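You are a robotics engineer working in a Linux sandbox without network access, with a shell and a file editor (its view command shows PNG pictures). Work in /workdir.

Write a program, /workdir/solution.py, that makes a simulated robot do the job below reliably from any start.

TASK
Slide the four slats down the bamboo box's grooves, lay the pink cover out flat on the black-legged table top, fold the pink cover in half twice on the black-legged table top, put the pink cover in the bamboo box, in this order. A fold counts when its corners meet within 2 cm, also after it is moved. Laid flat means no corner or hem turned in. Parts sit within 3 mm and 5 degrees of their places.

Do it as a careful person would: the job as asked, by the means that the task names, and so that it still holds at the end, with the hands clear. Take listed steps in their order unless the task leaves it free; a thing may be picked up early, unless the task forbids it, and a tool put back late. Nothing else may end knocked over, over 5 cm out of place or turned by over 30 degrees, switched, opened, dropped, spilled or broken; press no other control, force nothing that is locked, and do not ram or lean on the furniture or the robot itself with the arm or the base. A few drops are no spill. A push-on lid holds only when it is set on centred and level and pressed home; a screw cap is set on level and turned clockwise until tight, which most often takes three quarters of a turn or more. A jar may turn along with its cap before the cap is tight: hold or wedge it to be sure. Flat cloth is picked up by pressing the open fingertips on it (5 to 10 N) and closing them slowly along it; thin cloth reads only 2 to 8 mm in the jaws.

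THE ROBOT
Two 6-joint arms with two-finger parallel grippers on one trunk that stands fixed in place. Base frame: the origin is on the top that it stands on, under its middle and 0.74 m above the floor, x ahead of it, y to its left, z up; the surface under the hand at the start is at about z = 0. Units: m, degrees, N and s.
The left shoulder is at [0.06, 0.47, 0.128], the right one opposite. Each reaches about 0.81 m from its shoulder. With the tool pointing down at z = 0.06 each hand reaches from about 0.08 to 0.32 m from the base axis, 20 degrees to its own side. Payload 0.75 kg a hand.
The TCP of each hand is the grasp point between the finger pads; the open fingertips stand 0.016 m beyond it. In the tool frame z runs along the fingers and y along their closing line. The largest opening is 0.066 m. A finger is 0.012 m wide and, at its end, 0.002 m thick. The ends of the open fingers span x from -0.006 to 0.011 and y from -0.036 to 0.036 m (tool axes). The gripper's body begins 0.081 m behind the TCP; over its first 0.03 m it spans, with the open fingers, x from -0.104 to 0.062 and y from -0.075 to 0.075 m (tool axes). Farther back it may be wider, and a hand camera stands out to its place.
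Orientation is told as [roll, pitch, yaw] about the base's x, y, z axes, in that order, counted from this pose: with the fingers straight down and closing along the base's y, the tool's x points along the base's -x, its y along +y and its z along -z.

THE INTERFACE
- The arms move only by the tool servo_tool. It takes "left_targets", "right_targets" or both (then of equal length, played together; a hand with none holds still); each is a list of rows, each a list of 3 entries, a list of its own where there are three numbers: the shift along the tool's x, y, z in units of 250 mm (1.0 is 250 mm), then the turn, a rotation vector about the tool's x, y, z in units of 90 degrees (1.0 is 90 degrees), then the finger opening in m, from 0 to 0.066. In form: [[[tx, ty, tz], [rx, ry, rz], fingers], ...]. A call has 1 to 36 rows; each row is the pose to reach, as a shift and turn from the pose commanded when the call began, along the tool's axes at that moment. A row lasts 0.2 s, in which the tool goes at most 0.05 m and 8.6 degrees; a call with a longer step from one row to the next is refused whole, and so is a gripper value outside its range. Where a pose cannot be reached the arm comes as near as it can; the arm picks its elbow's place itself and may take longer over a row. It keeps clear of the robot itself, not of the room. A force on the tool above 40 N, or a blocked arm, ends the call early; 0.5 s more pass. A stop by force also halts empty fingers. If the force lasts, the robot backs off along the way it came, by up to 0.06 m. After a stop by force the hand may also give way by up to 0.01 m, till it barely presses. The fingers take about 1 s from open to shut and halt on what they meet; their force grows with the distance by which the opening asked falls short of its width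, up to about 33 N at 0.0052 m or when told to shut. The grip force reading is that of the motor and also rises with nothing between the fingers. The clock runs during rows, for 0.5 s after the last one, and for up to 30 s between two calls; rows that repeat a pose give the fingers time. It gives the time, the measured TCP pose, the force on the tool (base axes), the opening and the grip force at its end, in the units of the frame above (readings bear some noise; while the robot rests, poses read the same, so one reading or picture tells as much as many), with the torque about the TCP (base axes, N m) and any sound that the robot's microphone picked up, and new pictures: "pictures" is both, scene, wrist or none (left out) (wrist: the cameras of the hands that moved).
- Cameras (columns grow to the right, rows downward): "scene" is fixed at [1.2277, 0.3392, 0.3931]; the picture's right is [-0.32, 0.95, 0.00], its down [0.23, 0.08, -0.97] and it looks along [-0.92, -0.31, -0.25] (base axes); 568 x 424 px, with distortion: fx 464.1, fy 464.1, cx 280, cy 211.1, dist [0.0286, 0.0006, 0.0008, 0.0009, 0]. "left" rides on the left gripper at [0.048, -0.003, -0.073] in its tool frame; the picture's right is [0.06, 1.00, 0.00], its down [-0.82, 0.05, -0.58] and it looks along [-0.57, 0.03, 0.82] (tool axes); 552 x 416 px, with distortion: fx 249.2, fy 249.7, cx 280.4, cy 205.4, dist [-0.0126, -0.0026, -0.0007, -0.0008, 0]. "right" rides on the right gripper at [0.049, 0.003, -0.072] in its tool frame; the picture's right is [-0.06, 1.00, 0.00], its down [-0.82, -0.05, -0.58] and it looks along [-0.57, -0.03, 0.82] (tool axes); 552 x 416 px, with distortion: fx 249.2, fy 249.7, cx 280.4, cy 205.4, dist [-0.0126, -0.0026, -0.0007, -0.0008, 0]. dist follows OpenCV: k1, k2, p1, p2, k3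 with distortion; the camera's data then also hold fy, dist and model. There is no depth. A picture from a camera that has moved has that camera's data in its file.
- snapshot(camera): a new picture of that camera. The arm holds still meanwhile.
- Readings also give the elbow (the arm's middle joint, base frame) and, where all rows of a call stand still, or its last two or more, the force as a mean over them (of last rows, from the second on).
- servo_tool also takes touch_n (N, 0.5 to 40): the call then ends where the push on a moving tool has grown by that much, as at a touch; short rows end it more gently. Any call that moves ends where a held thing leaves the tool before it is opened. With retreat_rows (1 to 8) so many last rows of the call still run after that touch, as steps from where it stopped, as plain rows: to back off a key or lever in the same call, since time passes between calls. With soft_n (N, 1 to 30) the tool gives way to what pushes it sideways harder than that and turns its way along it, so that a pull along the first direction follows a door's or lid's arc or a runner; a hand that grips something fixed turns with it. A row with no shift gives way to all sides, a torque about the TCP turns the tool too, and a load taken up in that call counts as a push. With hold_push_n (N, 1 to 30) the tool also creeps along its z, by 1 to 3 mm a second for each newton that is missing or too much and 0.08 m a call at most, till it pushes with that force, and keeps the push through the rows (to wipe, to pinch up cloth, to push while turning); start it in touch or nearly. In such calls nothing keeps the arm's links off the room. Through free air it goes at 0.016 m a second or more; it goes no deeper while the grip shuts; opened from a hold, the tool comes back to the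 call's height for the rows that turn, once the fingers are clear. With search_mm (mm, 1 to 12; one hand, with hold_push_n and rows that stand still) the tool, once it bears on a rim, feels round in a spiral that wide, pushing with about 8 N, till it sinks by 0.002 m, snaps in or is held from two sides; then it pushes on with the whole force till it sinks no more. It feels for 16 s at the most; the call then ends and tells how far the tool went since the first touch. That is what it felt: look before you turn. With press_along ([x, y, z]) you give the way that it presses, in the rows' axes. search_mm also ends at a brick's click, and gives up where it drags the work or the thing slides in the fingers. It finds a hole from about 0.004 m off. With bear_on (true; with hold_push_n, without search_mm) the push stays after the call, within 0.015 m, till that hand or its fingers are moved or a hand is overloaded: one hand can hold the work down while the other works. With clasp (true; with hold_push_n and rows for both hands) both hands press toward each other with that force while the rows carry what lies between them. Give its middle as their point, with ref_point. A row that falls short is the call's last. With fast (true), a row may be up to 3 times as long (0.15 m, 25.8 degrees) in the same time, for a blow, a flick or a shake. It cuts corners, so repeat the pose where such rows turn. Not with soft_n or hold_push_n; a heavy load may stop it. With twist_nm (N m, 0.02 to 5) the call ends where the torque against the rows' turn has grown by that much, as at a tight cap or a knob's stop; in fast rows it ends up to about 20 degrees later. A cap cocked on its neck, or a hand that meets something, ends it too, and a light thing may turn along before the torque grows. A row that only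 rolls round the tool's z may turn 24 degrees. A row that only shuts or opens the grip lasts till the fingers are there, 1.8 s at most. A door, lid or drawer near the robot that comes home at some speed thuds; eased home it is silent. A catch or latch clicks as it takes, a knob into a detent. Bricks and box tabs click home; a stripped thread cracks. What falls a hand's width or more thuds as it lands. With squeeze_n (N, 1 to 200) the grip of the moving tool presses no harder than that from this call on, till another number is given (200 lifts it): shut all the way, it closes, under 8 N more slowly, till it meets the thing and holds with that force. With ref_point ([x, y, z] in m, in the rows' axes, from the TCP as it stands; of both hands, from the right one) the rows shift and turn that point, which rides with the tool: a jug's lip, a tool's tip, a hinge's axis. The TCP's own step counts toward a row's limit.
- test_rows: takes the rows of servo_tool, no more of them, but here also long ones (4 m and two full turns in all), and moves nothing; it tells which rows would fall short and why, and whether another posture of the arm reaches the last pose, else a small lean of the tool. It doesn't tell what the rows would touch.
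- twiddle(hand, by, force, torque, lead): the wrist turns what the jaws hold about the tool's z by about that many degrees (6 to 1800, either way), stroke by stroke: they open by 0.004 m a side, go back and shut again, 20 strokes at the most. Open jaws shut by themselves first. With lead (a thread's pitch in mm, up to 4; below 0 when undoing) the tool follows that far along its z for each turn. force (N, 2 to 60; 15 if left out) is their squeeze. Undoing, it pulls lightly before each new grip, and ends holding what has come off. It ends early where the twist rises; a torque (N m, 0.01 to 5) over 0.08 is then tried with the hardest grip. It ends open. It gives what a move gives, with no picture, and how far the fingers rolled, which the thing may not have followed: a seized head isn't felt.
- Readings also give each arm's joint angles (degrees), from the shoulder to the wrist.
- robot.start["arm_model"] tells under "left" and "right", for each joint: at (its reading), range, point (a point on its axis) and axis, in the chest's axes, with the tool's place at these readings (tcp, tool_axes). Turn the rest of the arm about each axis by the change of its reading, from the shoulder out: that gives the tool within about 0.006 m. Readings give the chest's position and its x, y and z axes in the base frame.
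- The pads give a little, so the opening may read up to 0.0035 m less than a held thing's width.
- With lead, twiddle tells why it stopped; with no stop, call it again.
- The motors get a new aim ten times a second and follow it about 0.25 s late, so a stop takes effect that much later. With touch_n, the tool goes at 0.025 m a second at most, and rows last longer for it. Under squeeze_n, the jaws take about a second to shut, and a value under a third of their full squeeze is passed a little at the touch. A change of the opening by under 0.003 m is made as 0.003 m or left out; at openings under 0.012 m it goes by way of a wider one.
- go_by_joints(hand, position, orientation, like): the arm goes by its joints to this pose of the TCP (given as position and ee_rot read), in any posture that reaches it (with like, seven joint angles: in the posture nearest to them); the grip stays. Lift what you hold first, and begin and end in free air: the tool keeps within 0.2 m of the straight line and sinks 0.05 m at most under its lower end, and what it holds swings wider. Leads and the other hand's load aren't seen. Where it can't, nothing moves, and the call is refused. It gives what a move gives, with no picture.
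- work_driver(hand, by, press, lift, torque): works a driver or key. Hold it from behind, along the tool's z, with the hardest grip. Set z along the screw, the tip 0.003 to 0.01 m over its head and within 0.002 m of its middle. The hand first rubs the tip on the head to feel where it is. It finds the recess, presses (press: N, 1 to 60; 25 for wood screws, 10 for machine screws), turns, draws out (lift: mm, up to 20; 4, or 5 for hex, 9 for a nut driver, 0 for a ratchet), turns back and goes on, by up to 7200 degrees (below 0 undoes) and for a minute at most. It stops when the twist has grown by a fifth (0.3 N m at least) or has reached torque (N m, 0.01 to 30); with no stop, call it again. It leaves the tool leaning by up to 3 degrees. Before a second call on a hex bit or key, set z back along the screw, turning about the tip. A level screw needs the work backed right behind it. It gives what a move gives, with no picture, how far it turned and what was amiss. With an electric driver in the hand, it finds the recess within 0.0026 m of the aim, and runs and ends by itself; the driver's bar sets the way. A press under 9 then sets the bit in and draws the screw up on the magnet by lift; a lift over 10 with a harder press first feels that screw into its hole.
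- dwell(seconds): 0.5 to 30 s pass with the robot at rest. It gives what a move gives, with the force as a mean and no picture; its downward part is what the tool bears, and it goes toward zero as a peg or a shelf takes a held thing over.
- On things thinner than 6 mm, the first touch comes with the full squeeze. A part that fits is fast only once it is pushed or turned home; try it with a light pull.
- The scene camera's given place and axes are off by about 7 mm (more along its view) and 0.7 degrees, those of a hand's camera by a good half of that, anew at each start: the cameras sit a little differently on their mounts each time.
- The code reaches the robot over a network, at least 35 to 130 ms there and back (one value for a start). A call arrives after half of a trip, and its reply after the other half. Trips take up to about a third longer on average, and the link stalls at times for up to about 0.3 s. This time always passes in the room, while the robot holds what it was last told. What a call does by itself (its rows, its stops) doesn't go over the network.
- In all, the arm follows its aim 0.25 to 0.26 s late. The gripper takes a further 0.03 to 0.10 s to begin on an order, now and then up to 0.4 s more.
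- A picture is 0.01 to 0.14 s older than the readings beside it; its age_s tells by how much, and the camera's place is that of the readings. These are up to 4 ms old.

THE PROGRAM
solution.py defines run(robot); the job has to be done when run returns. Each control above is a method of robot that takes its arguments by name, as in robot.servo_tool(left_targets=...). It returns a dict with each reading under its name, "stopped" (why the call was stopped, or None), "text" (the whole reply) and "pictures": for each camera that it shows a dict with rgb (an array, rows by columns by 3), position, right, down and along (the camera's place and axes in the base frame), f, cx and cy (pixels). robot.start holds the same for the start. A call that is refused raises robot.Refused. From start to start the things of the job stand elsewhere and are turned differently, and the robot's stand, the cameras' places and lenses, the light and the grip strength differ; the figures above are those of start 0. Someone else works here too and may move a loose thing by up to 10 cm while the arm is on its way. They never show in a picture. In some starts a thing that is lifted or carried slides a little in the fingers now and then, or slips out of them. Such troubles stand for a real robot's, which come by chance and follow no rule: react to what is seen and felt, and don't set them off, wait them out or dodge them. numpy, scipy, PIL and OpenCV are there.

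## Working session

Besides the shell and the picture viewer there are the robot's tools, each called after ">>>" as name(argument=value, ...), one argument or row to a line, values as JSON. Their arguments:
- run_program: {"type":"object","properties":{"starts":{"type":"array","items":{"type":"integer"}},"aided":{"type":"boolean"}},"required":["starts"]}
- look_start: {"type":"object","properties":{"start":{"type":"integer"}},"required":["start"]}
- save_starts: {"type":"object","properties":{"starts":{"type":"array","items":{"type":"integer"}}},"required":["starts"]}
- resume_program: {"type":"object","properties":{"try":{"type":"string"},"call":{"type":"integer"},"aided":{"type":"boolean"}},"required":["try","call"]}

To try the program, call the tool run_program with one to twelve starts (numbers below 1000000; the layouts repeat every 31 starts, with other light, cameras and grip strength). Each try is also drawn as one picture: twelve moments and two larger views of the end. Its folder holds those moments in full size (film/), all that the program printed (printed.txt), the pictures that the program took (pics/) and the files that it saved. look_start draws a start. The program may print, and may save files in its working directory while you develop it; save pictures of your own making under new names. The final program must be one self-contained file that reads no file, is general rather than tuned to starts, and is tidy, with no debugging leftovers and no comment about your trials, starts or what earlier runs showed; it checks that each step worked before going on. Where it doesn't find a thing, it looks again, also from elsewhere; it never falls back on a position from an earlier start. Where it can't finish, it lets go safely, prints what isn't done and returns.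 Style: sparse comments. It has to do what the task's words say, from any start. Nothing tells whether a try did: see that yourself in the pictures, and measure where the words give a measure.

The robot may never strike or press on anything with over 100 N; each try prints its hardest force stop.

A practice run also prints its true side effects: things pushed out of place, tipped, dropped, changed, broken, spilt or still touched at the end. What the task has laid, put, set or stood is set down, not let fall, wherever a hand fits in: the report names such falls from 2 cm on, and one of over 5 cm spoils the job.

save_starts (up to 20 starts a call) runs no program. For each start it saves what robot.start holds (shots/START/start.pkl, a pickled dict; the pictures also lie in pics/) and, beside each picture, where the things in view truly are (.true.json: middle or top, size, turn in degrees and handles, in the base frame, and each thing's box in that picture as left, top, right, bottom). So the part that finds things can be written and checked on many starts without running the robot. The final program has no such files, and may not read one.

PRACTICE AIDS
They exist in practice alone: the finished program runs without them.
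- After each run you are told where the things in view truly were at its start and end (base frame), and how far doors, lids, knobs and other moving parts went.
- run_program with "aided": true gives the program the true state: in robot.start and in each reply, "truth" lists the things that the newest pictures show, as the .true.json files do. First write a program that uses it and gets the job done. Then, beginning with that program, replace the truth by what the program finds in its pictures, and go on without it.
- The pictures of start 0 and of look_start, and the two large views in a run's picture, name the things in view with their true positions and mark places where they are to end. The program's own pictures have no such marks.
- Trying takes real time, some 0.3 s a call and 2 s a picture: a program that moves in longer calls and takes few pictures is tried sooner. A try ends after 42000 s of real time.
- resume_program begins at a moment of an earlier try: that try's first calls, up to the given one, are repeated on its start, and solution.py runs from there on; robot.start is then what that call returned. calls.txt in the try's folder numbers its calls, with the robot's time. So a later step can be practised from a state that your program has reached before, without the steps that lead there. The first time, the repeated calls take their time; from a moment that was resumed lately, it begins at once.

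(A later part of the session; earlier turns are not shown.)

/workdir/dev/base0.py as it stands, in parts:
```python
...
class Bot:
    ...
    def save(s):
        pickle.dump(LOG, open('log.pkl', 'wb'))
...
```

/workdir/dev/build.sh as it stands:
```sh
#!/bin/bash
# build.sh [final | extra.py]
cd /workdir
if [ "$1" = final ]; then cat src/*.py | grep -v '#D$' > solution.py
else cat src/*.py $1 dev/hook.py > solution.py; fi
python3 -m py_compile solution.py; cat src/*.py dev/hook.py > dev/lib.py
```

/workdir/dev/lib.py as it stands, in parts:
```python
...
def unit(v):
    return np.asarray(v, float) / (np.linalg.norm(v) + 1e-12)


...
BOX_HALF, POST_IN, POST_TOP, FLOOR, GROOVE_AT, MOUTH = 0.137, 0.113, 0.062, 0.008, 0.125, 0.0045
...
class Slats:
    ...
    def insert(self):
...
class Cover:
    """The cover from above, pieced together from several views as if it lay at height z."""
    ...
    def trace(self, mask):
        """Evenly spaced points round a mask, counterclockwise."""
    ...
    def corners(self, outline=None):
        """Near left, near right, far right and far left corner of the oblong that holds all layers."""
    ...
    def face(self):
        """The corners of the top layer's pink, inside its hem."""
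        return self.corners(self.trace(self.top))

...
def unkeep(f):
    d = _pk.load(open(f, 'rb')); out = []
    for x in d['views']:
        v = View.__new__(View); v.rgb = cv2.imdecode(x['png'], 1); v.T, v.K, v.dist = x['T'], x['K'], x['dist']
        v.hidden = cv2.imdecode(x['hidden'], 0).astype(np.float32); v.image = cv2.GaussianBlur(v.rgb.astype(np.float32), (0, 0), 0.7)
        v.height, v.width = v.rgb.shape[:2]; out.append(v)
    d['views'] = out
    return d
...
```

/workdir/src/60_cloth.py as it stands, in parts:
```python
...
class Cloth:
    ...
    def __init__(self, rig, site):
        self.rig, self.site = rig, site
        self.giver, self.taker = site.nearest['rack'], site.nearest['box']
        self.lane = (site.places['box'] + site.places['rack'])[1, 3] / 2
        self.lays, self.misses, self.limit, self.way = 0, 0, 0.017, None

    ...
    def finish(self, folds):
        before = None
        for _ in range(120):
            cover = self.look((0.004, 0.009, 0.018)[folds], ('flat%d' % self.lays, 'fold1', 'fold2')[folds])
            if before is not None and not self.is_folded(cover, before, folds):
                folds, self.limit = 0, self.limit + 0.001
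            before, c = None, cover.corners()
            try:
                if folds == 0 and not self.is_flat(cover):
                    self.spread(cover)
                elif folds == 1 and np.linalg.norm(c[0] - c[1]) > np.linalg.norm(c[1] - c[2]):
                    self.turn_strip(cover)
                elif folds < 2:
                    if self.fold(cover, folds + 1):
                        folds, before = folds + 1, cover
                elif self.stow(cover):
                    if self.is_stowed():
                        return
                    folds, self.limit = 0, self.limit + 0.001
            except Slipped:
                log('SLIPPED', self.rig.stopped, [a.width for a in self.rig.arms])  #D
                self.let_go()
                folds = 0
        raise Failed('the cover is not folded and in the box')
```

```bash
cd /workdir && cat > dev/hid.py <<'E'
import sys,glob,numpy as np,cv2
sys.path.insert(0,'dev'); import lib; from lib import *
np.set_printoptions(precision=1,suppress=True,linewidth=200)
R=[]
for f in sorted(f for p in sys.argv[1].split(',') for f in glob.glob(f'runs/{p}*/k_*_{sys.argv[2]}.pkl')):
    d=unkeep(f); t=d['truth']
    if t is None or np.ptp(t[:,:2],axis=0).max()>0.04: continue
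    z=FLOOR+0.018 if sys.argv[2]=='end' else 0.018
    cv=Cover(d['views'],z); c=cv.corners(); k=np.linalg.norm(c-t.mean(0),axis=1).argmin(); c=np.roll(c,1-k,0); fc=np.roll(cv.face(),1-k,0)
    ex,ey=unit(c[2]-c[1]+c[3]-c[0]),unit(c[0]-c[1]+c[3]-c[2]); B=np.array([ex,ey])
    t=t[np.argsort(t[:,2])]; t=(t-t[3])@B.T*1e3
    O=(cv.outline-fc[1])@B.T*1e3; F=(cv.trace(cv.top)-fc[1])@B.T*1e3
    def far(O,a,lo,hi): m=(O[:,1-a]>lo)&(O[:,1-a]<hi)&(O[:,a]>100); return np.median(O[m,a])
    def near(O,a,lo,hi): m=(O[:,1-a]>lo)&(O[:,1-a]<hi)&(O[:,a]<60); return np.median(O[m,a])
    R.append([*t[0],*t[1],*t[2],far(O,0,10,60),far(O,1,10,60),far(O,0,100,150),far(O,1,100,150),near(O,0,10,40),near(O,1,10,40),near(F,0,10,40),near(F,1,10,40)])
    print(f[5:16],np.array(R[-1]))
R=np.array(R); np.save('/tmp/hid.npy',R)
for a in (0,1):
    for name,y in (('l1',R[:,a]),('l1+l2',R[:,a]+R[:,2+a])):
        X=np.c_[R[:,6+a]-R[:,12+a],np.ones(len(R))]; w=np.linalg.lstsq(X,y,rcond=None)[0]; print(a,name,w,y.std(),(y-X@w).std())
E
python3 dev/hid.py 051,054,055 end | tail -52
```

```text
051_start22 [ -1.   -8.  -11.   -1.4  -8.    2.7 168.9 177.7 171.6 181.6 -24.8 -16.6   1.3   2.2]
051_start22 [ -6.3   7.3 -12.4   6.6 -12.9   1.6 164.6 176.1 171.2 182.1 -24.   -9.6   0.8   2. ]
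051_start22 [ -0.   -9.   -8.   -8.5  -8.1  -9.5 168.4 165.5 172.5 171.7 -19.9 -19.8   0.6   2.3]
051_start22 [  2.9  -3.   -8.9   3.9  -8.9   2.9 170.6 174.1 173.4 183.5 -21.8 -10.5   0.6   1. ]
051_start23 [  9.    1.2  -1.9   3.  -12.9   1.7 160.4 175.1 168.2 184.3 -22.9 -10.5   1.9   1.5]
051_start23 [  0.9   2.1  -5.8  13.5  -6.1   1.5 172.9 178.2 175.3 184.7 -17.3 -10.4   0.4   1.3]
051_start23 [ -8.   -0.3 -14.   -0.5 -15.    0.4 165.  172.7 168.3 183.3 -23.2 -10.3   1.8   1.7]
051_start24 [  3.2   7.1 -10.9   2.7 -10.    0.8 168.7 174.9 175.8 176.6 -19.9 -14.1   1.9   0.8]
051_start24 [ -1.9   6.  -10.   -1.2 -12.    0.7 165.8 171.3 172.3 175.2 -22.5 -14.    0.8   0.7]
051_start24 [ -4.4   5.3 -12.   17.8 -12.9   9.8 166.6 181.2 173.6 190.2 -22.  -10.    0.9   1.4]
051_start25 [ -1.   -0.  -13.1  -2.   -1.1  -2.  163.8 167.1 172.  176.  -26.1 -14.3   0.7   2.1]
051_start25 [ -0.7  -6.1 -10.9  -1.7 -16.1   1.9 168.4 178.5 167.5 181.9 -24.7 -11.1   0.5   0.8]
051_start25 [ -7.5   6.1  -6.8   2.1 -12.7   4.2 160.6 175.3 170.2 182.6 -22.3  -9.5   1.5   2. ]
051_start26 [ -1.9   1.  -10.9   0.9 -13.8   2.9 165.7 172.7 170.9 178.4 -23.6 -11.7   1.7   0.2]
051_start26 [  5.9  -8.5  -3.1  -6.2 -12.   -2.9 173.5 168.2 179.3 179.4 -20.2 -13.9   1.1   3. ]
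051_start26 [ -5.   -6.2  -1.   18.  -10.    8.7 168.2 180.5 171.9 183.5 -21.7 -11.1   0.8   1.2]
051_start26 [ 10.3   6.2  -5.7   6.8  -2.   -1.  173.7 171.5 180.3 188.9 -16.2 -12.1   0.9   1.9]
051_start27 [ -5.9   6.8 -15.8  10.4 -16.9   3.4 169.3 168.8 175.3 179.3 -25.8 -10.8   0.5   1.4]
051_start27 [  6.8  -4.9  -7.2  -6.1 -11.3  -7.1 175.4 164.8 178.6 170.9 -20.8 -18.8   1.4   1.9]
051_start27 [  5.7  -9.  -12.9   2.  -15.   -1.  173.5 174.7 174.  179.9 -23.1 -15.9   0.7   0.4]
051_start27 [ -0.    8.  -10.7  10.7 -15.    7.9 169.8 177.2 174.1 180.7 -23.5  -9.3   1.1   2.1]
051_start28 [ -2.9   9.8 -12.8  16.3 -12.9   8.3 167.6 181.  177.1 187.  -24.   -9.5   1.    2.8]
051_start28 [ -4.7   5.9 -14.5   9.7 -12.8   4.8 167.7 176.8 173.4 188.4 -23.2 -10.9   1.9   1.5]
051_start28 [  7.1   2.2 -10.9   1.7  -7.1  -2.2 173.4 174.4 177.9 180.3 -21.8 -13.9   0.7   1.2]
055_start12 [ 11.1  -4.5  -4.9  -6.2  -9.    2.6 164.2 178.1 171.  182.3 -19.6 -12.6   0.8   1.4]
055_start12 [ -0.1  -3.  -12.8   9.6 -12.8   9.6 166.2 182.2 171.4 188.5 -23.8 -11.3   1.2   1.7]
055_start12 [  1.3   6.   -6.1  15.3  -2.7   6.1 171.6 178.8 175.8 182.  -16.8 -11.1   0.4   0.9]
055_start13 [ 15.   -2.5  -7.   -0.2   7.   -4.8 158.9 174.6 167.  179.8 -21.  -12.1   0.5   2. ]
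055_start13 [ 12.9   7.5   1.9  11.1  -5.    1.8 146.3 179.4 160.5 185.6 -18.4 -10.3   0.3   1.6]
055_start14 [ -3.    3.9 -12.    1.7 -12.    1.7 165.8 175.5 168.  177.6 -23.  -11.1   0.7   1. ]
055_start14 [ -5.9  -2.4 -12.1   1.1 -13.    0.  165.5 175.1 168.5 181.6 -25.1 -12.5   0.9   1.5]
055_start15 [ -3.3  -9.3 -10.8  -2.8 -13.7  -4.  171.6 163.5 165.5 166.1 -26.2 -20.    0.2   1.8]
055_start15 [ -4.   -4.2 -15.   -2.8 -14.    1.3 162.1 175.1 168.  183.4 -25.5 -11.9   0.9   2.9]
055_start16 [  0.4   3.   -6.4   4.4 -12.   -0.3 172.  170.8 178.  181.5 -19.9 -12.    1.2   1.4]
055_start16 [ -8.   -5.3 -15.1   9.5 -16.    2.4 165.  175.6 168.  179.  -24.9 -13.4   1.    0.1]
055_start17 [ -8.7 -11.8 -14.7 -11.7 -14.4  -6.7 165.1 168.  168.6 173.4 -25.8 -21.9   0.9   1.1]
055_start17 [-13.   -0.4 -15.   -0.5 -14.    0.5 162.8 175.5 166.2 182.3 -28.4 -11.5   0.3   1.2]
055_start17 [ -5.3 -11.1 -10.4 -13.2 -12.9   2.7 166.5 165.5 170.3 167.6 -24.9 -23.9   1.4   0.6]
055_start17 [ -5.1 -10.1 -15.1 -12.2 -17.   -6.3 165.8 166.  166.  168.4 -26.7 -24.6   0.7   0.5]
055_start18 [  0.1  -2.   -6.9  -1.3  -6.   -0.3 172.  179.7 170.  182.4 -22.4 -10.5   0.1   2.2]
055_start18 [ -2.2  11.1 -11.8   2.3 -13.9   1.4 174.  173.8 175.2 184.5 -21.4 -11.4   1.1   0.7]
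055_start19 [ -2.9   1.9  -4.    0.9 -14.8   3.7 167.7 177.2 172.8 187.6 -23.7  -9.6   1.4   1.7]
055_start19 [ -1.5 -13.3  -5.4   3.3 -12.5   3.5 169.1 178.3 169.5 176.6 -21.7 -19.4   1.    0.8]
055_start19 [ -3.8   6.   -5.9   2.  -13.9   3.9 168.9 173.1 171.3 181.9 -22.7 -11.2   1.    0.1]
055_start20 [ -0.    1.   -8.    1.4 -11.    0.1 167.8 173.8 172.4 183.1 -21.4 -11.2   2.3   1.6]
055_start20 [ -0.8  -4.   -2.   -1.1  -6.2   4.7 168.2 175.5 168.2 176.1 -21.7 -15.2   0.    1.8]
055_start21 [ -6.7   4.1 -13.9   1.2 -14.8   2.3 166.1 170.5 169.7 181.9 -23.8 -11.5   1.5   1. ]
055_start21 [ -2.6  11.   -8.6  10.  -11.8   5.9 168.5 180.2 174.2 185.9 -23.   -8.7   0.8   3.2]
0 l1 [-0.   4.1] 5.598821170944896 5.597093174440201
0 l1+l2 [-0.1 12.2] 8.626734765839371 8.602938176033518
1 l1 [  0.5 -81.4] 6.27203727320898 5.9110185209213695
1 l1+l2 [   1.5 -261.1] 11.85274734578235 9.703036050232672
```

```bash
cd /workdir && python3 - <<'E'
import sys; sys.path.insert(0,'dev'); from ed import sub
sub('60_cloth.py',
("= 0, 0, 0.017, None","= 0, 0, 0.018, None"),
("""                folds, self.limit = 0, self.limit + 0.001
            before""","""                folds, self.limit = 0, self.limit + 0.0003
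            before"""),
("""                    folds, self.limit = 0, self.limit + 0.001
""","""                    folds, self.limit = 0, self.limit + 0.0003
"""))
E
cat src/38_stray.py src/40_slats.py
```

```text
# ---------------------------------------------------------------- a slat that has fallen

def slat_evidence(view, site):
    """Per pixel +1 where it has a slat's colour, -1 where it has another, 0 where nothing can be told."""
    R, G, B = np.log(cv2.GaussianBlur(view.image, (0, 0), 0.8) + 4).transpose(2, 0, 1)
    red, yellow, hue = R - G - 0.27 * (G - B), G - B, np.degrees(np.arctan2(G - B, R - G))
    uv = np.indices((view.width, view.height)).T.reshape(-1, 2)
    ground, above = (view.ground(uv, z).reshape(view.height, view.width, 3) for z in (0, 0.07))
    table, around = ((np.abs(p[..., :2] - [0.3, -0.05]) < [0.38, 0.58]).all(2) for p in (ground, above))
    table &= (view.hidden < 0.5) & (yellow > 0.15) & (yellow < 0.6)
    for name in site.PERIOD:
        table &= np.abs(carry(inv(site.places[name]), ground)[..., :2]).max(2) > 0.15
    if table.sum() < 500:
        return np.zeros_like(red)
    redder = np.median(hue[table]) - hue
    slat = ((red > np.percentile(red[table], 40) + 0.065) | (redder > 7) & (R - B > 0.25)) & (redder < 28)
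    slat = cv2.morphologyEx(slat.astype(np.uint8), cv2.MORPH_OPEN, disc(1))
    unknown = np.maximum(np.maximum(view.hidden, ~around), 0.8 * (redder > 28) * (R > G))
    corners = CUBE * (SLAT + 0.006)
    for T in [site.places['box'] @ wall_pose(k) for k in site.walls] + [site.places['rack'] @ slot_pose(k) for k in site.slots]:
        if carry(inv(view.T) @ T, corners)[:, 2].min() > 0.02:
            cv2.fillConvexPoly(unknown, cv2.convexHull(view.pixels(carry(T, corners)).astype(np.int32)), 1)
    return ((2.0 * slat - 1) * (1 - unknown)).astype(np.float32)


class Stray:
    """The pose of a loose slat whose silhouette best fills what these views show in its colour."""

    def __init__(self, views, site):
        self.views, self.maps = views, [cv2.GaussianBlur(slat_evidence(v, site), (0, 0), 1) for v in views]
        rng = np.random.default_rng(0)
        k = np.arange(160)
        self.spots = np.c_[(k + 0.5) / 160 - 0.5, 0 * k, (k * 0.618034) % 1 - 0.5] * SLAT
        blobs = [v.ground(np.argwhere(cv2.erode(m, disc(1)) > 0.5)[:, ::-1], 0.02) for v, m in zip(views, self.maps) if m.max() > 0.99]
        blobs = np.vstack(blobs + [np.zeros((1, 3))])
        n = 6000
        guesses = np.c_[blobs[rng.integers(len(blobs), size=n), :2], rng.uniform(0.003, 0.06, n),
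                        rng.uniform(0, 180, n), rng.normal(0, 7, n), rng.uniform(0, 180, n)]
        for scale in np.geomspace(1, 0.04, 14):
            guesses = guesses[np.argsort(-self.rate(guesses)[0])[:40]]
            guesses = np.vstack([guesses, np.repeat(guesses, 15, 0) + scale * rng.normal(size=(600, 6)) * [0.015, 0.015, 0.01, 20, 5, 8]])
        best = guesses[:10].mean(0) if np.ptp(guesses[:10, 3:], axis=0).max() < 20 else guesses[0]
        self.T = pose(best[:3]) @ turn(*best[3:])
        self.support = self.rate(best[None])[1][:, 0]

    def rate(self, guesses):
        """For rows of x, y, z, roll, pitch, yaw: the evidence that each covers, and its mean in each view."""
        roll, pitch, yaw = np.radians(guesses[:, 3:]).T
        along = np.c_[np.cos(yaw) * np.cos(pitch), np.sin(yaw) * np.cos(pitch), -np.sin(pitch)]
        level = np.c_[-np.sin(yaw), np.cos(yaw), 0 * yaw]
        normal = np.cos(roll)[:, None] * level + np.sin(roll)[:, None] * np.cross(along, level)
        across = np.cross(along, normal)
        points = guesses[:, None, :3] + self.spots[:, :1] * along[:, None] + self.spots[:, 2:] * across[:, None]
        total, means = 0, []
        for view, evidence in zip(self.views, self.maps):
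            ray = points - view.T[:3, 3]
            size = (np.abs(ray @ normal[..., None]) + SLAT[1] / SLAT[2] * np.abs(ray @ across[..., None]))[..., 0]
            found = sample(evidence, view.pixels(points), cv2.BORDER_CONSTANT)
            total = total + (found * size / np.linalg.norm(ray, axis=2) ** 3).mean(1)
            means.append(found.mean(1))
        lowest = points[..., 2].min(1)
        return total - 100 * np.maximum(0.001 - lowest, 0) - 100 * np.maximum(lowest - 0.066, 0), np.array(means)


# ---------------------------------------------------------------- the slats

class Slats:
    """One hand draws each slat from the rack and passes it to the other, which slides it into the box."""
    GIVE = tool((0.093, 0, 0.013), 0, 20)
    TAKE = tool((-0.021, 0, 0.012), 180, 7)
    AJAR = 0.03
    RIM = LEDGE - FLOOR

    def __init__(self, rig, site):
        self.rig, self.site = rig, site
        self.giver, self.taker = site.nearest['rack'], site.nearest['box']
        self.link = np.eye(4)
        self.drift = np.eye(4)
        self.box = self.seat = self.side = self.flip = self.taken = self.held = self.slip = self.tied = self.cover = None

    @staticmethod
    def holds(arm):
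        return 0.002 < arm.width < 0.009

    def keep(self, arm):
        if arm.width < 0.002:
            raise Slipped

    def draw_out(self):
        rig, site, arm = self.rig, self.site, self.giver
        slot = min(site.slots, key=lambda k: arm.side * (site.places['rack'] @ slot_pose(k))[1, 3])
        for _ in range(4):
            rack = site.places['rack']
            rig.move({arm: vantage(rack[:3, 3], wrap(heading(rack[:3, 0]), 180), 10, 0.27)}, grip=OPEN, hold=2)
            fit = site.sight(arm, 'rack')
            log('   share', [round(fit.share(k), 2) for k in site.slots], site.slots.index(slot))  #D
            if np.linalg.norm(gap(rack, fit.T)[:3]) > 0.02:
                continue
            if fit.share(slot) < 0.3:
                break
            slat = fit.T @ slot_pose(slot)
            grasp = slat @ turn(yaw=180 * (slat[0, 0] < 0)) @ self.GIVE
            rig.move({arm: shift(z=0.045) @ grasp}, grip=self.AJAR)
            if rig.move({arm: grasp}, step=0.015, touch_n=14):
                rig.settle({arm: grasp}, 0.0015)
                rig.grip({arm: 0.0})
                if self.holds(arm):
                    rig.move({arm: shift(z=0.075) @ grasp}, step=0.02)
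                    if self.holds(arm):
                        return site.slots.remove(slot)
            rig.grip({arm: self.AJAR})
            rig.move({arm: shift(z=0.075) @ grasp})
        site.slots.remove(slot)
        raise Slipped

    def rehearse(self, side):
        """Sights the box from just above where the next slat goes, in the posture that will insert it."""
        arm, self.tied = self.taker, False
        for _ in range(3):
            seat = self.site.places['box'] @ wall_pose(side)
            self.side, self.flip = side, turn(yaw=180 * (seat[:3, 0] @ (seat[:3, 3] - arm.shoulder) > 0))
            self.rig.move({arm: seat @ self.flip @ vantage((0.02, 0, 0), 180, 10, 0.26)}, grip=OPEN, hold=2)
            self.set_box(self.site.sight(arm, 'box').T)
            if np.linalg.norm(gap(seat, self.seat)[:3]) < 0.02:
                break

    def set_box(self, box):
        self.box, self.seat = box, box @ wall_pose(self.side) @ self.flip

    def hand_over(self, holder, hold, want, side):
        """The other hand sights the slat from this side and takes it. hold, want: the hands' poses in the slat's axes."""
        rig, arm, A = self.rig, self.rig.other(holder), adjoint(hold)
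        for roll, pivot in ((30, 4), (42, 10), (20, 20)):
            rig.move({arm: holder.goal @ inv(hold) @ turn(roll=roll * side) @ vantage((0.02, 0, 0), 180, 35, 0.23)}, grip=OPEN, hold=2)
            self.keep(holder)
            view, guess = rig.look(arm), holder.pose @ inv(hold)
            doubt = spread(3, 1) + A @ spread((3, 0, 3), (100 * holder.width, pivot, 0)) @ A.T
            fit = best_fit(view, slat_shape(view, guess), guess, doubt, 0.8, 5 * pivot)
            e = gap(guess, fit.T); log('pass', round(fit.score, 2), fit.count, r1(e[:3] * 1e3), np.round(np.degrees(e[3:]), 2)); show('pass', draw(fit))  #D
            if fit.score < 0.55:
                continue
            given, grasp = inv(holder.pose) @ fit.T, fit.T @ want
            rig.move({arm: [grasp @ shift(z=-0.06), grasp]}, grip=self.AJAR, step=0.025)
            rig.settle({arm: grasp}, 0.0012)
            rig.grip({arm: 0.0})
            if self.holds(arm):
                self.held = nudge(gap(arm.pose, holder.pose @ given @ want) * [1, 0, 1, 0, 1, 0]) @ inv(want)
                rig.grip({holder: min(OPEN, holder.width + 0.025)})
                return rig.move({holder: holder.goal @ shift(z=-0.06)})
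            rig.grip({arm: self.AJAR})
            rig.move({arm: grasp @ shift(z=-0.06)})
        rig.move({arm: arm.rest})
        rig.move({holder: shift(-0.1, 0, 0.03 - holder.goal[2, 3]) @ holder.goal}, step=0.01, touch_n=8)
        raise Slipped

    def pass_over(self):
        giver, plumb = self.giver, tool(self.GIVE[:3, 3])
        midway, spot = (shift(0.3, y * giver.side, 0.16) @ turn(yaw=yaw * giver.side) for y, yaw in ((0.14, 45), (-0.07, 90)))
        way, angle = giver.between(shift(z=0.16) @ on_table(giver.goal @ inv(self.GIVE)) @ plumb, midway @ plumb)
        path = [way(s) @ inv(plumb) for s in np.linspace(0, 1, 2 + int(angle / 30))[1:]]
        self.rig.move({giver: [T @ self.GIVE for T in path + [spot]]})
        self.keep(giver)
        self.hand_over(giver, self.GIVE, self.TAKE, giver.side)

    def inspect(self, spot):
        """Looks closely from several sides for a fallen slat near this spot; gives its pose or None."""
        rig, site, views = self.rig, self.site, []
        arm = min(rig.arms, key=lambda a: np.linalg.norm(a.shoulder - spot))
        rig.move({a: a.rest for a in rig.arms}, grip=OPEN)
        for yaw, pitch, roll in ((-90, -15, 0), (0, -5, -10), (-20, 25, -15), (70, 0, 0), (0, 20, 25), (-50, -25, 0)):
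            T = vantage(flat(spot) + 0.03 * UP, yaw * arm.side, pitch, 0.3, roll * arm.side)
            if arm.margin(T) > 5 and len(views) < 4:
                rig.move({arm: T}, hold=2)
                views.append(rig.look(arm))
        rig.move({arm: arm.rest})
        if len(views) > 1:
            stray, self.cover = Stray(views, site), Cover(views, 0.012)
            stray_seen(stray, rig, site)  #D
            if np.sort(stray.support)[-2] > 0.45 and stray.support.mean() > 0.3:
                return stray.T

    def find_stray(self, spot):
        """Looks for a slat where it fell, then all over the table."""
        rig, views = self.rig, []
        slat = self.inspect(spot)
        for x, y, yaw, pitch in ((0.33, 0.3, 0, 10), (0.3, 0.05, -90, -15), (0.48, 0.25, 0, 0), (0.3, 0.48, 0, 10), (0.22, 0.25, 60, 10)):
            if slat is None:
                rig.move({a: vantage((x, y * a.side, 0), yaw * a.side, pitch, 0.38) for a in rig.arms}, hold=2)
                views += [rig.look(a) for a in rig.arms]
                stray = Stray(views, self.site)
                log('STRAY', len(views), stray.support.round(2), r1(stray.T[:3, 3] * 1e3))  #D
                if stray.support.max() > 0.5:
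                    spot = stray.T[:3, 3]
                    slat = self.inspect(spot)
        if slat is None:
            raise Failed('a slat has fallen and was not found again')
        closer = self.inspect(slat[:3, 3]) if np.linalg.norm(flat(slat[:3, 3] - spot)) > 0.07 else None
        return slat if closer is None else closer

    def clash(self, T, opening):
        """How many points of the open hand would lie in the table, the box or the rack."""
        fingers = [(x, y * (opening / 2 + 0.002 + k * d), TIP - d) for x in (-0.007, 0.007) for y in (-1, 1)
                   for d in np.arange(0, 0.09, 0.006) for k in (0, 0.18, 0.35)]
        body = [(x, y, -0.081) for x in np.linspace(-0.104, 0.062, 16) for y in np.linspace(-0.075, 0.075, 15)]
        points = carry(T, fingers + body)
        count = (points[:, 2] < -0.006).sum()
        for name in self.site.PERIOD:
            blocks, P = np.array(self.site.shape(name).blocks), carry(inv(self.site.places[name]), points)[:, None]
            count += ((P > blocks[:, 0] - [0.003, 0.003, 0]) & (P < blocks[:, 1] + [0.003, 0.003, -0.006])).all(2).sum()
        return count

    def pick_up(self, slat, rank):
        """Takes a fallen slat by its faces if it stands on edge, else across its width; tells by which hand and how."""
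        rig, options = self.rig, []
        for arm, roll, yaw, x in itertools.product(rig.arms, (0, 90, 180, 270), (0, 180), (0.03, 0.05, 0.08)):
            F, wide = slat @ turn(roll, 0, yaw), roll % 180 > 0
            dip = min(0.009, carry(F, (x, 0, 0))[2] + 0.001)
            hold = tool((x, 0, TIP - dip), 0, 15) if wide else self.GIVE if arm is self.giver else self.TAKE
            T, opening = F @ hold, OPEN if wide else self.AJAR
            if (wide or x == 0.05) and T[2, 2] < -0.5 and min(arm.margin(T), arm.margin(T @ shift(z=-0.05)), arm.margin(shift(z=0.1) @ T)) > 3:
                cost = self.clash(T, opening) + 20 * T[2, 2] + 50 * abs(x - 0.05) + np.linalg.norm(T[:3, 3] - arm.shoulder)
                if slat[2, 3] < 0.012:
                    cost += 12 * self.cover.read(self.cover.mask, carry(T, [(0, y, TIP) for y in (-0.04, -0.03, 0.03, 0.04)])).mean()
                options.append((cost, arm, T, hold, opening))
        if not options:
            raise Failed('a fallen slat lies out of reach')
        options.sort(key=lambda o: o[0])
        log('GRIPS', [(round(o[0], 1), o[1].name[0], o[4], round(o[3][0, 3], 2)) for o in options[:5]])  #D
        _, arm, T, hold, opening = options[rank % len(options)]
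        rig.move({rig.other(arm): rig.other(arm).rest, arm: [shift(z=0.08) @ T @ shift(z=-0.05), T @ shift(z=-0.03)]}, grip=opening)
        rig.settle({arm: T @ shift(z=-0.03)}, 0.0015, tries=3)
        rig.move({arm: T}, step=0.006, trust=0, touch_n=14, hold=1)
        rig.grip({arm: 0.0})
        log('PICK', arm.name, arm.width)  #D
        if not (0.046 < arm.width < 0.056 if opening == OPEN else self.holds(arm)):
            raise Slipped
        hold = hold @ inv(T) @ arm.pose
        rig.move({arm: shift(z=0.1) @ T}, step=0.015)
        peek(rig, 'picked')  #D
        self.keep(arm)
        return arm, hold

    def present(self, holder, hold):
        """Turns a slat that is held across its width so that the other hand can take it by its faces."""
        arm, side = self.rig.other(holder), holder.side
        want = self.TAKE if arm is self.taker else turn(yaw=180) @ self.GIVE
        self.rig.move({holder: shift(0.3, 0, 0.17) @ turn(roll=-45 * side) @ hold}, step=0.025, spin=5)
        self.hand_over(holder, turn(roll=-90 * side) @ hold, want, -side)
        self.rig.move({holder: holder.rest})
        self.rig.move({arm: shift(0.3, 0, 0.17) @ want})
        return arm

    def recover(self, side, spot, rank):
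        """Gets a fallen slat back into the inserting hand; False if it has fallen into its grooves."""
        slat = self.find_stray(spot)
        self.rehearse(side)
        self.post_watcher()
        self.tie(self.site.sight(self.giver, 'box', slat))
        corners = carry(inv(self.seat) @ slat, CUBE * SLAT)
        if np.abs(corners[:, 1]).max() < 0.012 and corners[:, 2].max() < SLAT[2] / 2 + 0.03:
            return False
        arm, hold = self.pick_up(slat, rank)
        self.held = inv(hold)
        if not self.holds(arm):
            arm = self.present(arm, hold)
        if arm is self.giver:
            self.pass_over()
        return True

    def check_grip(self):
        """Measures the slat's sideways place in the jaws with that hand's own camera."""
        view = self.rig.look(self.taker)
        T = view.hand @ self.held
        fit = Fit(view, slat_shape(view, T), T, spread((0.01, 1.5, 0.01), (0.01, 0.01, 0.7)))
        e = gap(view.hand @ self.held, fit.T); log('own', round(fit.score, 2), fit.count, r1(e[:3] * 1e3), np.round(np.degrees(e[3:]), 2))  #D
        if fit.score > 0.5:
            self.held = inv(view.hand) @ fit.T
        self.taken, self.slip = self.held, np.zeros(2)

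    def post_watcher(self):
        middle, wall = self.box[:3, 3], self.seat[:3, 3]
        for share in (0.45, 0.3, 0.15, 0):
            eye = middle + [share * (middle - wall)[0], 0.34 * self.giver.side, 0]
            yaw = heading(0.3 * middle + 0.7 * wall - eye)
            T = shift(eye[0], eye[1]) @ turn(yaw=yaw) @ tool((0.085, 0, 0.17), 0, -52)
            if self.giver.margin(T) > 12:
                break
        self.rig.move({self.giver: T}, grip=OPEN, hold=3)

    def outline(self, box, T, slips, pad=np.eye(4)):
        """Fits the slat, which has risen and pivoted about pad from pose T by one of these slips."""
        poses = np.array([T @ shift(z=rise) @ pad @ turn(pitch=pivot) @ inv(pad) for rise, pivot in slips])
        shape = slat_shape(box.view, poses[len(poses) // 2], box.T)
        offsets = [shift(x, y) for x in (-0.0015, 0, 0.0015) for y in (-0.0015, 0, 0.0015)]
        merit = np.array([edge_strength(box.view, shape, poses @ offset) for offset in offsets])
        j, k = np.unravel_index(merit.argmax(), merit.shape)
        T = poses[k] @ offsets[j]
        return Fit(box.view, slat_shape(box.view, T, box.T), T, spread((1.2, 1, 0.8), (0.5, 0.3, 0.2)), (2, 2)), np.array(slips[k])

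    def ends(self, slat):
        """Heights of a slat's lower corners above the narrow part of the grooves."""
        return carry(inv(self.box) @ slat, np.array([(1, 0, -1), (-1, 0, -1)]) * SLAT / 2)[:, 2] - LEDGE

    def tie(self, box):
        """Relates the watching hand's sighting of the box to that of the inserting hand."""
        link = gap(box.T, self.box)
        log('   link', r1(link[:3] * 1e3), r1(np.degrees(link[3:])))  #D
        if not self.tied and np.linalg.norm(link[:3]) < 0.006 and abs(link[5]) < 0.03:
            self.link = nudge(link)
        if self.tied and np.linalg.norm(gap(self.box, box.T @ self.link)[:3]) < 0.015:
            self.drift = on_table(box.T @ self.link) @ inv(on_table(self.box)) @ self.drift
        self.tied = True
        self.set_box(box.T @ self.link)

    def watch(self):
        """Follows the box and the slat's slip in the jaws with the free hand's camera."""
        self.keep(self.taker)
        box = self.site.sight(self.giver, 'box', self.taker.pose @ self.held)
        self.tie(box)
        hand = box.T @ inv(self.box) @ self.taker.pose
        fits = []
        for reach in (10, 35):
            slips = [self.slip + (rise, pivot) for rise in np.arange(-0.014, 0.0141, 0.001) for pivot in np.arange(-reach, reach + 0.1, 0.5)]
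            fits.append(self.outline(box, hand @ self.taken, slips, pose((inv(self.taken) @ shift(z=0.006))[:3, 3])))
            if fits[0][0].score > 0.6 and abs(fits[0][1][1] - self.slip[1]) < 9:
                break
        fit, slip = max(fits, key=lambda f: f[0].score)
        if fit.score > 0.45:
            self.slip, self.held = slip, self.taken @ nudge(gap(hand @ self.taken, fit.T) * [1, 0, 1, 0, 1, 0])
        e = gap(self.seat, self.taker.pose @ self.held); log('   ends', r1(self.ends(self.taker.pose @ self.held) * 1e3), 'est', r1(e[:3] * 1e3 + [0, 0, 35]), r1(np.degrees(e[3:])), 'fit', round(fit.score, 2), r1(slip * [1e3, 1]), 'true', [(t['centre'], t['yaw'], t['tilt']) for t in truth('side slat') if t['centre'][1] < -0.2 and np.linalg.norm(np.subtract(t['centre'][:2], self.seat[:2, 3])) < 0.05], [t['centre'][:2] for t in truth('bamboo box')]); show('watch', draw(fit))  #D
        return self.ends(self.taker.pose @ self.held)

    def at(self, height, along=0.0, tilt=0.0):
        return self.seat @ nudge([along, 0, height, 0, tilt, 0]) @ inv(self.held)

    def jiggle(self, depth, tilt, along, still, size, count=19):
        """Lowers the slat lightly, sweeping it sideways about one end (still = 1 or -1) or as a whole (0)."""
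        arm, path = self.taker, []
        start = gap(self.seat, arm.pose @ self.held) * [0, 0, 1, 0, 1, 0]
        goal = np.array([0, 0, self.RIM - depth, 0, tilt, 0])
        for k in range(1, count + 1):
            swing = 0.5 * size * math.sin(2 * math.pi * k / 8) * min(1, (count - k) / 3)
            shake = np.array([along, swing, 0, 0, 0, -still * swing / (SLAT[0] / 2)])
            path.append(self.seat @ nudge(start + (goal - start) * min(1, k / (0.75 * count)) + shake) @ inv(self.held))
        self.rig.move({arm: path}, trust=0.5)
        if arm.force[2] > 3.5:
            arm.aim = shift(z=-0.5 * (arm.pose - arm.goal)[2, 3] - max(0, arm.force[2] - 6) / 1500) @ arm.aim

    def thread(self, sweep):
        """Feels first one end of the slat into its groove, then the other."""
        above = self.at(self.RIM + 0.011, -0.001, 0.045)
        self.rig.move({self.taker: above}, hold=1)
        self.rig.settle({self.taker: above}, 0.001, 0.12)
        pivot, tries = self.slip[1], [0, 0, 0]
        while True:
            ends = self.watch()
            if ends.max() < -0.014:
                return True
            stage = 2 if ends.max() < -0.006 else int(ends.min() < -0.0025)
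            tries[stage] += 1
            size = sweep + 0.0005 * tries[stage]
            if abs(self.slip[1] - pivot) > 11 or tries[stage] > 4:
                return False
            if stage == 0:
                self.jiggle(-0.5 * max(ends[0], 0) * (ends[0] < 0.005), 0.045, -0.0006 - 0.0005 * tries[0], -1, size)
            elif stage == 1:
                toward = np.clip((ends[1] - ends[0]) / 0.004, -1, 1) * (ends.max() > -0.0015)
                butts = tries[1] > 1 and toward * gap(self.seat, self.taker.pose @ self.held)[0] < -0.0015
                self.jiggle(0.005 - min(ends.max(), 0), 0, (0.0016 + 0.0006 * tries[1]) * toward, toward * (not butts), size * (1 + 0.5 * butts))
            else:
                self.jiggle(0.023, 0, 0, 0, 0.001, 8)

    def level(self):
        """Stands the slat on the posts, beside the grooves, to turn it back straight in the jaws."""
        rig, arm = self.rig, self.taker
        beside = self.seat @ shift(np.clip(0.0012 * self.slip[1], -0.014, 0.014), 0.007, POST_TOP - FLOOR)
        rig.move({arm: shift(z=0.008) @ beside @ inv(self.held)}, hold=1)
        self.held, self.slip = self.taken @ shift(z=self.slip[0]), self.slip * [1, 0]
        rig.move({arm: shift(z=-0.001) @ beside @ inv(self.held)}, step=0.003, spin=1.5, trust=0, hold=1)
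        rig.move({arm: self.at(self.RIM + 0.02)}, hold=1)

    def undo_drift(self):
        """Slides the box, by the slat in its grooves, back to where it stood before the threading nudged it."""
        arm, back = self.taker, inv(self.drift)
        off = gap(self.box, back @ self.box)
        log('   drift', r1(off[:2] * 1e3), r1(np.degrees(off[5])))  #D
        if np.linalg.norm(off[:2]) > 0.008 or abs(off[5]) > 0.07:
            self.rig.move({arm: shift(z=0.003) @ back @ arm.pose}, step=0.003, spin=1, trust=0, hold=1)
            self.site.places['box'] = on_table(back @ self.site.places['box'])
            self.drift = np.eye(4)

    def insert(self):
        rig, arm = self.rig, self.taker
        rig.move({arm: [self.at(0.12), self.at(self.RIM + 0.02)]})
        self.keep(arm)
        self.post_watcher()
        self.check_grip()
        for attempt in range(8):
            self.watch()
            if self.thread(0.0025 + 0.0025 * min(attempt, 4)):
                rig.move({arm: self.at(-0.005)}, step=0.002, trust=0, touch_n=8)
                if self.watch().max() < 0.012 - self.RIM:
                    self.undo_drift()
                    rig.grip({arm: self.AJAR})
                    return rig.move({arm: shift(z=0.08) @ arm.goal})
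            rig.move({arm: shift(z=0.015 - self.ends(arm.pose @ self.held).min()) @ arm.goal}, step=0.01, hold=1)
            self.level()
        raise Failed('a slat would not go down its grooves')

    def press_home(self):
        """Checks that the slat stands on the box's floor, and presses its higher end down if not."""
        rig, arm = self.rig, self.taker
        for _ in range(3):
            box = self.site.sight(self.giver, 'box', self.seat)
            self.tie(box)
            slips = [(rise, pivot) for rise in np.arange(-0.002, 0.0161, 0.001) for pivot in np.arange(-3, 3.1, 0.5)]
            fit, _ = self.outline(box, box.T @ inv(self.box) @ self.seat, slips)
            ends = self.ends(self.box @ inv(box.T) @ fit.T) + self.RIM
            log('   home', r1(ends * 1e3), round(fit.score, 2), fit.count)  #D
            if ends.mean() < 0.003 and fit.score > 0.45:
                return
            top = self.seat @ shift(-0.03, 0, SLAT[2] / 2 + TIP) @ pose(R=self.TAKE[:3, :3])
            rig.move({arm: shift(z=0.03) @ top}, grip=0.0, hold=4)
            rig.move({arm: shift(z=-0.006) @ top}, step=0.003, touch_n=10)
            rig.move({arm: shift(z=0.06) @ top})
        print('A slat may not be fully home.')

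    def place(self, side):
        spot = None
        for attempt in range(8):
            try:
                if attempt == 0:
                    self.rehearse(side)
                    self.draw_out()
                    self.pass_over()
                elif not self.recover(side, spot, max(0, attempt - 3)):
                    return
                return self.insert()
            except Slipped:
                log('SLIPPED', [a.width for a in self.rig.arms])  #D
                spot = min((self.giver, self.taker), key=lambda a: a.opening).pose[:3, 3]
                self.rig.let_go()
        raise Failed('a fallen slat could not be picked up again')

    def run(self):
        box = self.site.places['box']
        for side in sorted(range(4), key=lambda k: self.giver.side * (box @ wall_pose(k))[1, 3]):
            self.place(side)
            self.press_home()
            self.site.walls.append(side)
```

```bash
cd /workdir && cat exp/full.py; echo "" > exp/none.py; dev/build.sh exp/none.py; grep -n "def run" solution.py
```

```text
def run(robot):
    rig = Rig(robot); site = Site(rig); site.survey()
    Slats(rig, site).run(); mark('slats', rig, site)
    Cloth(rig, site).run()
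1194:    def run(self):
1294:    def run(self, start, first, last):
1697:    def run(self):
1725:def run(robot):
1772:def run(robot):
```

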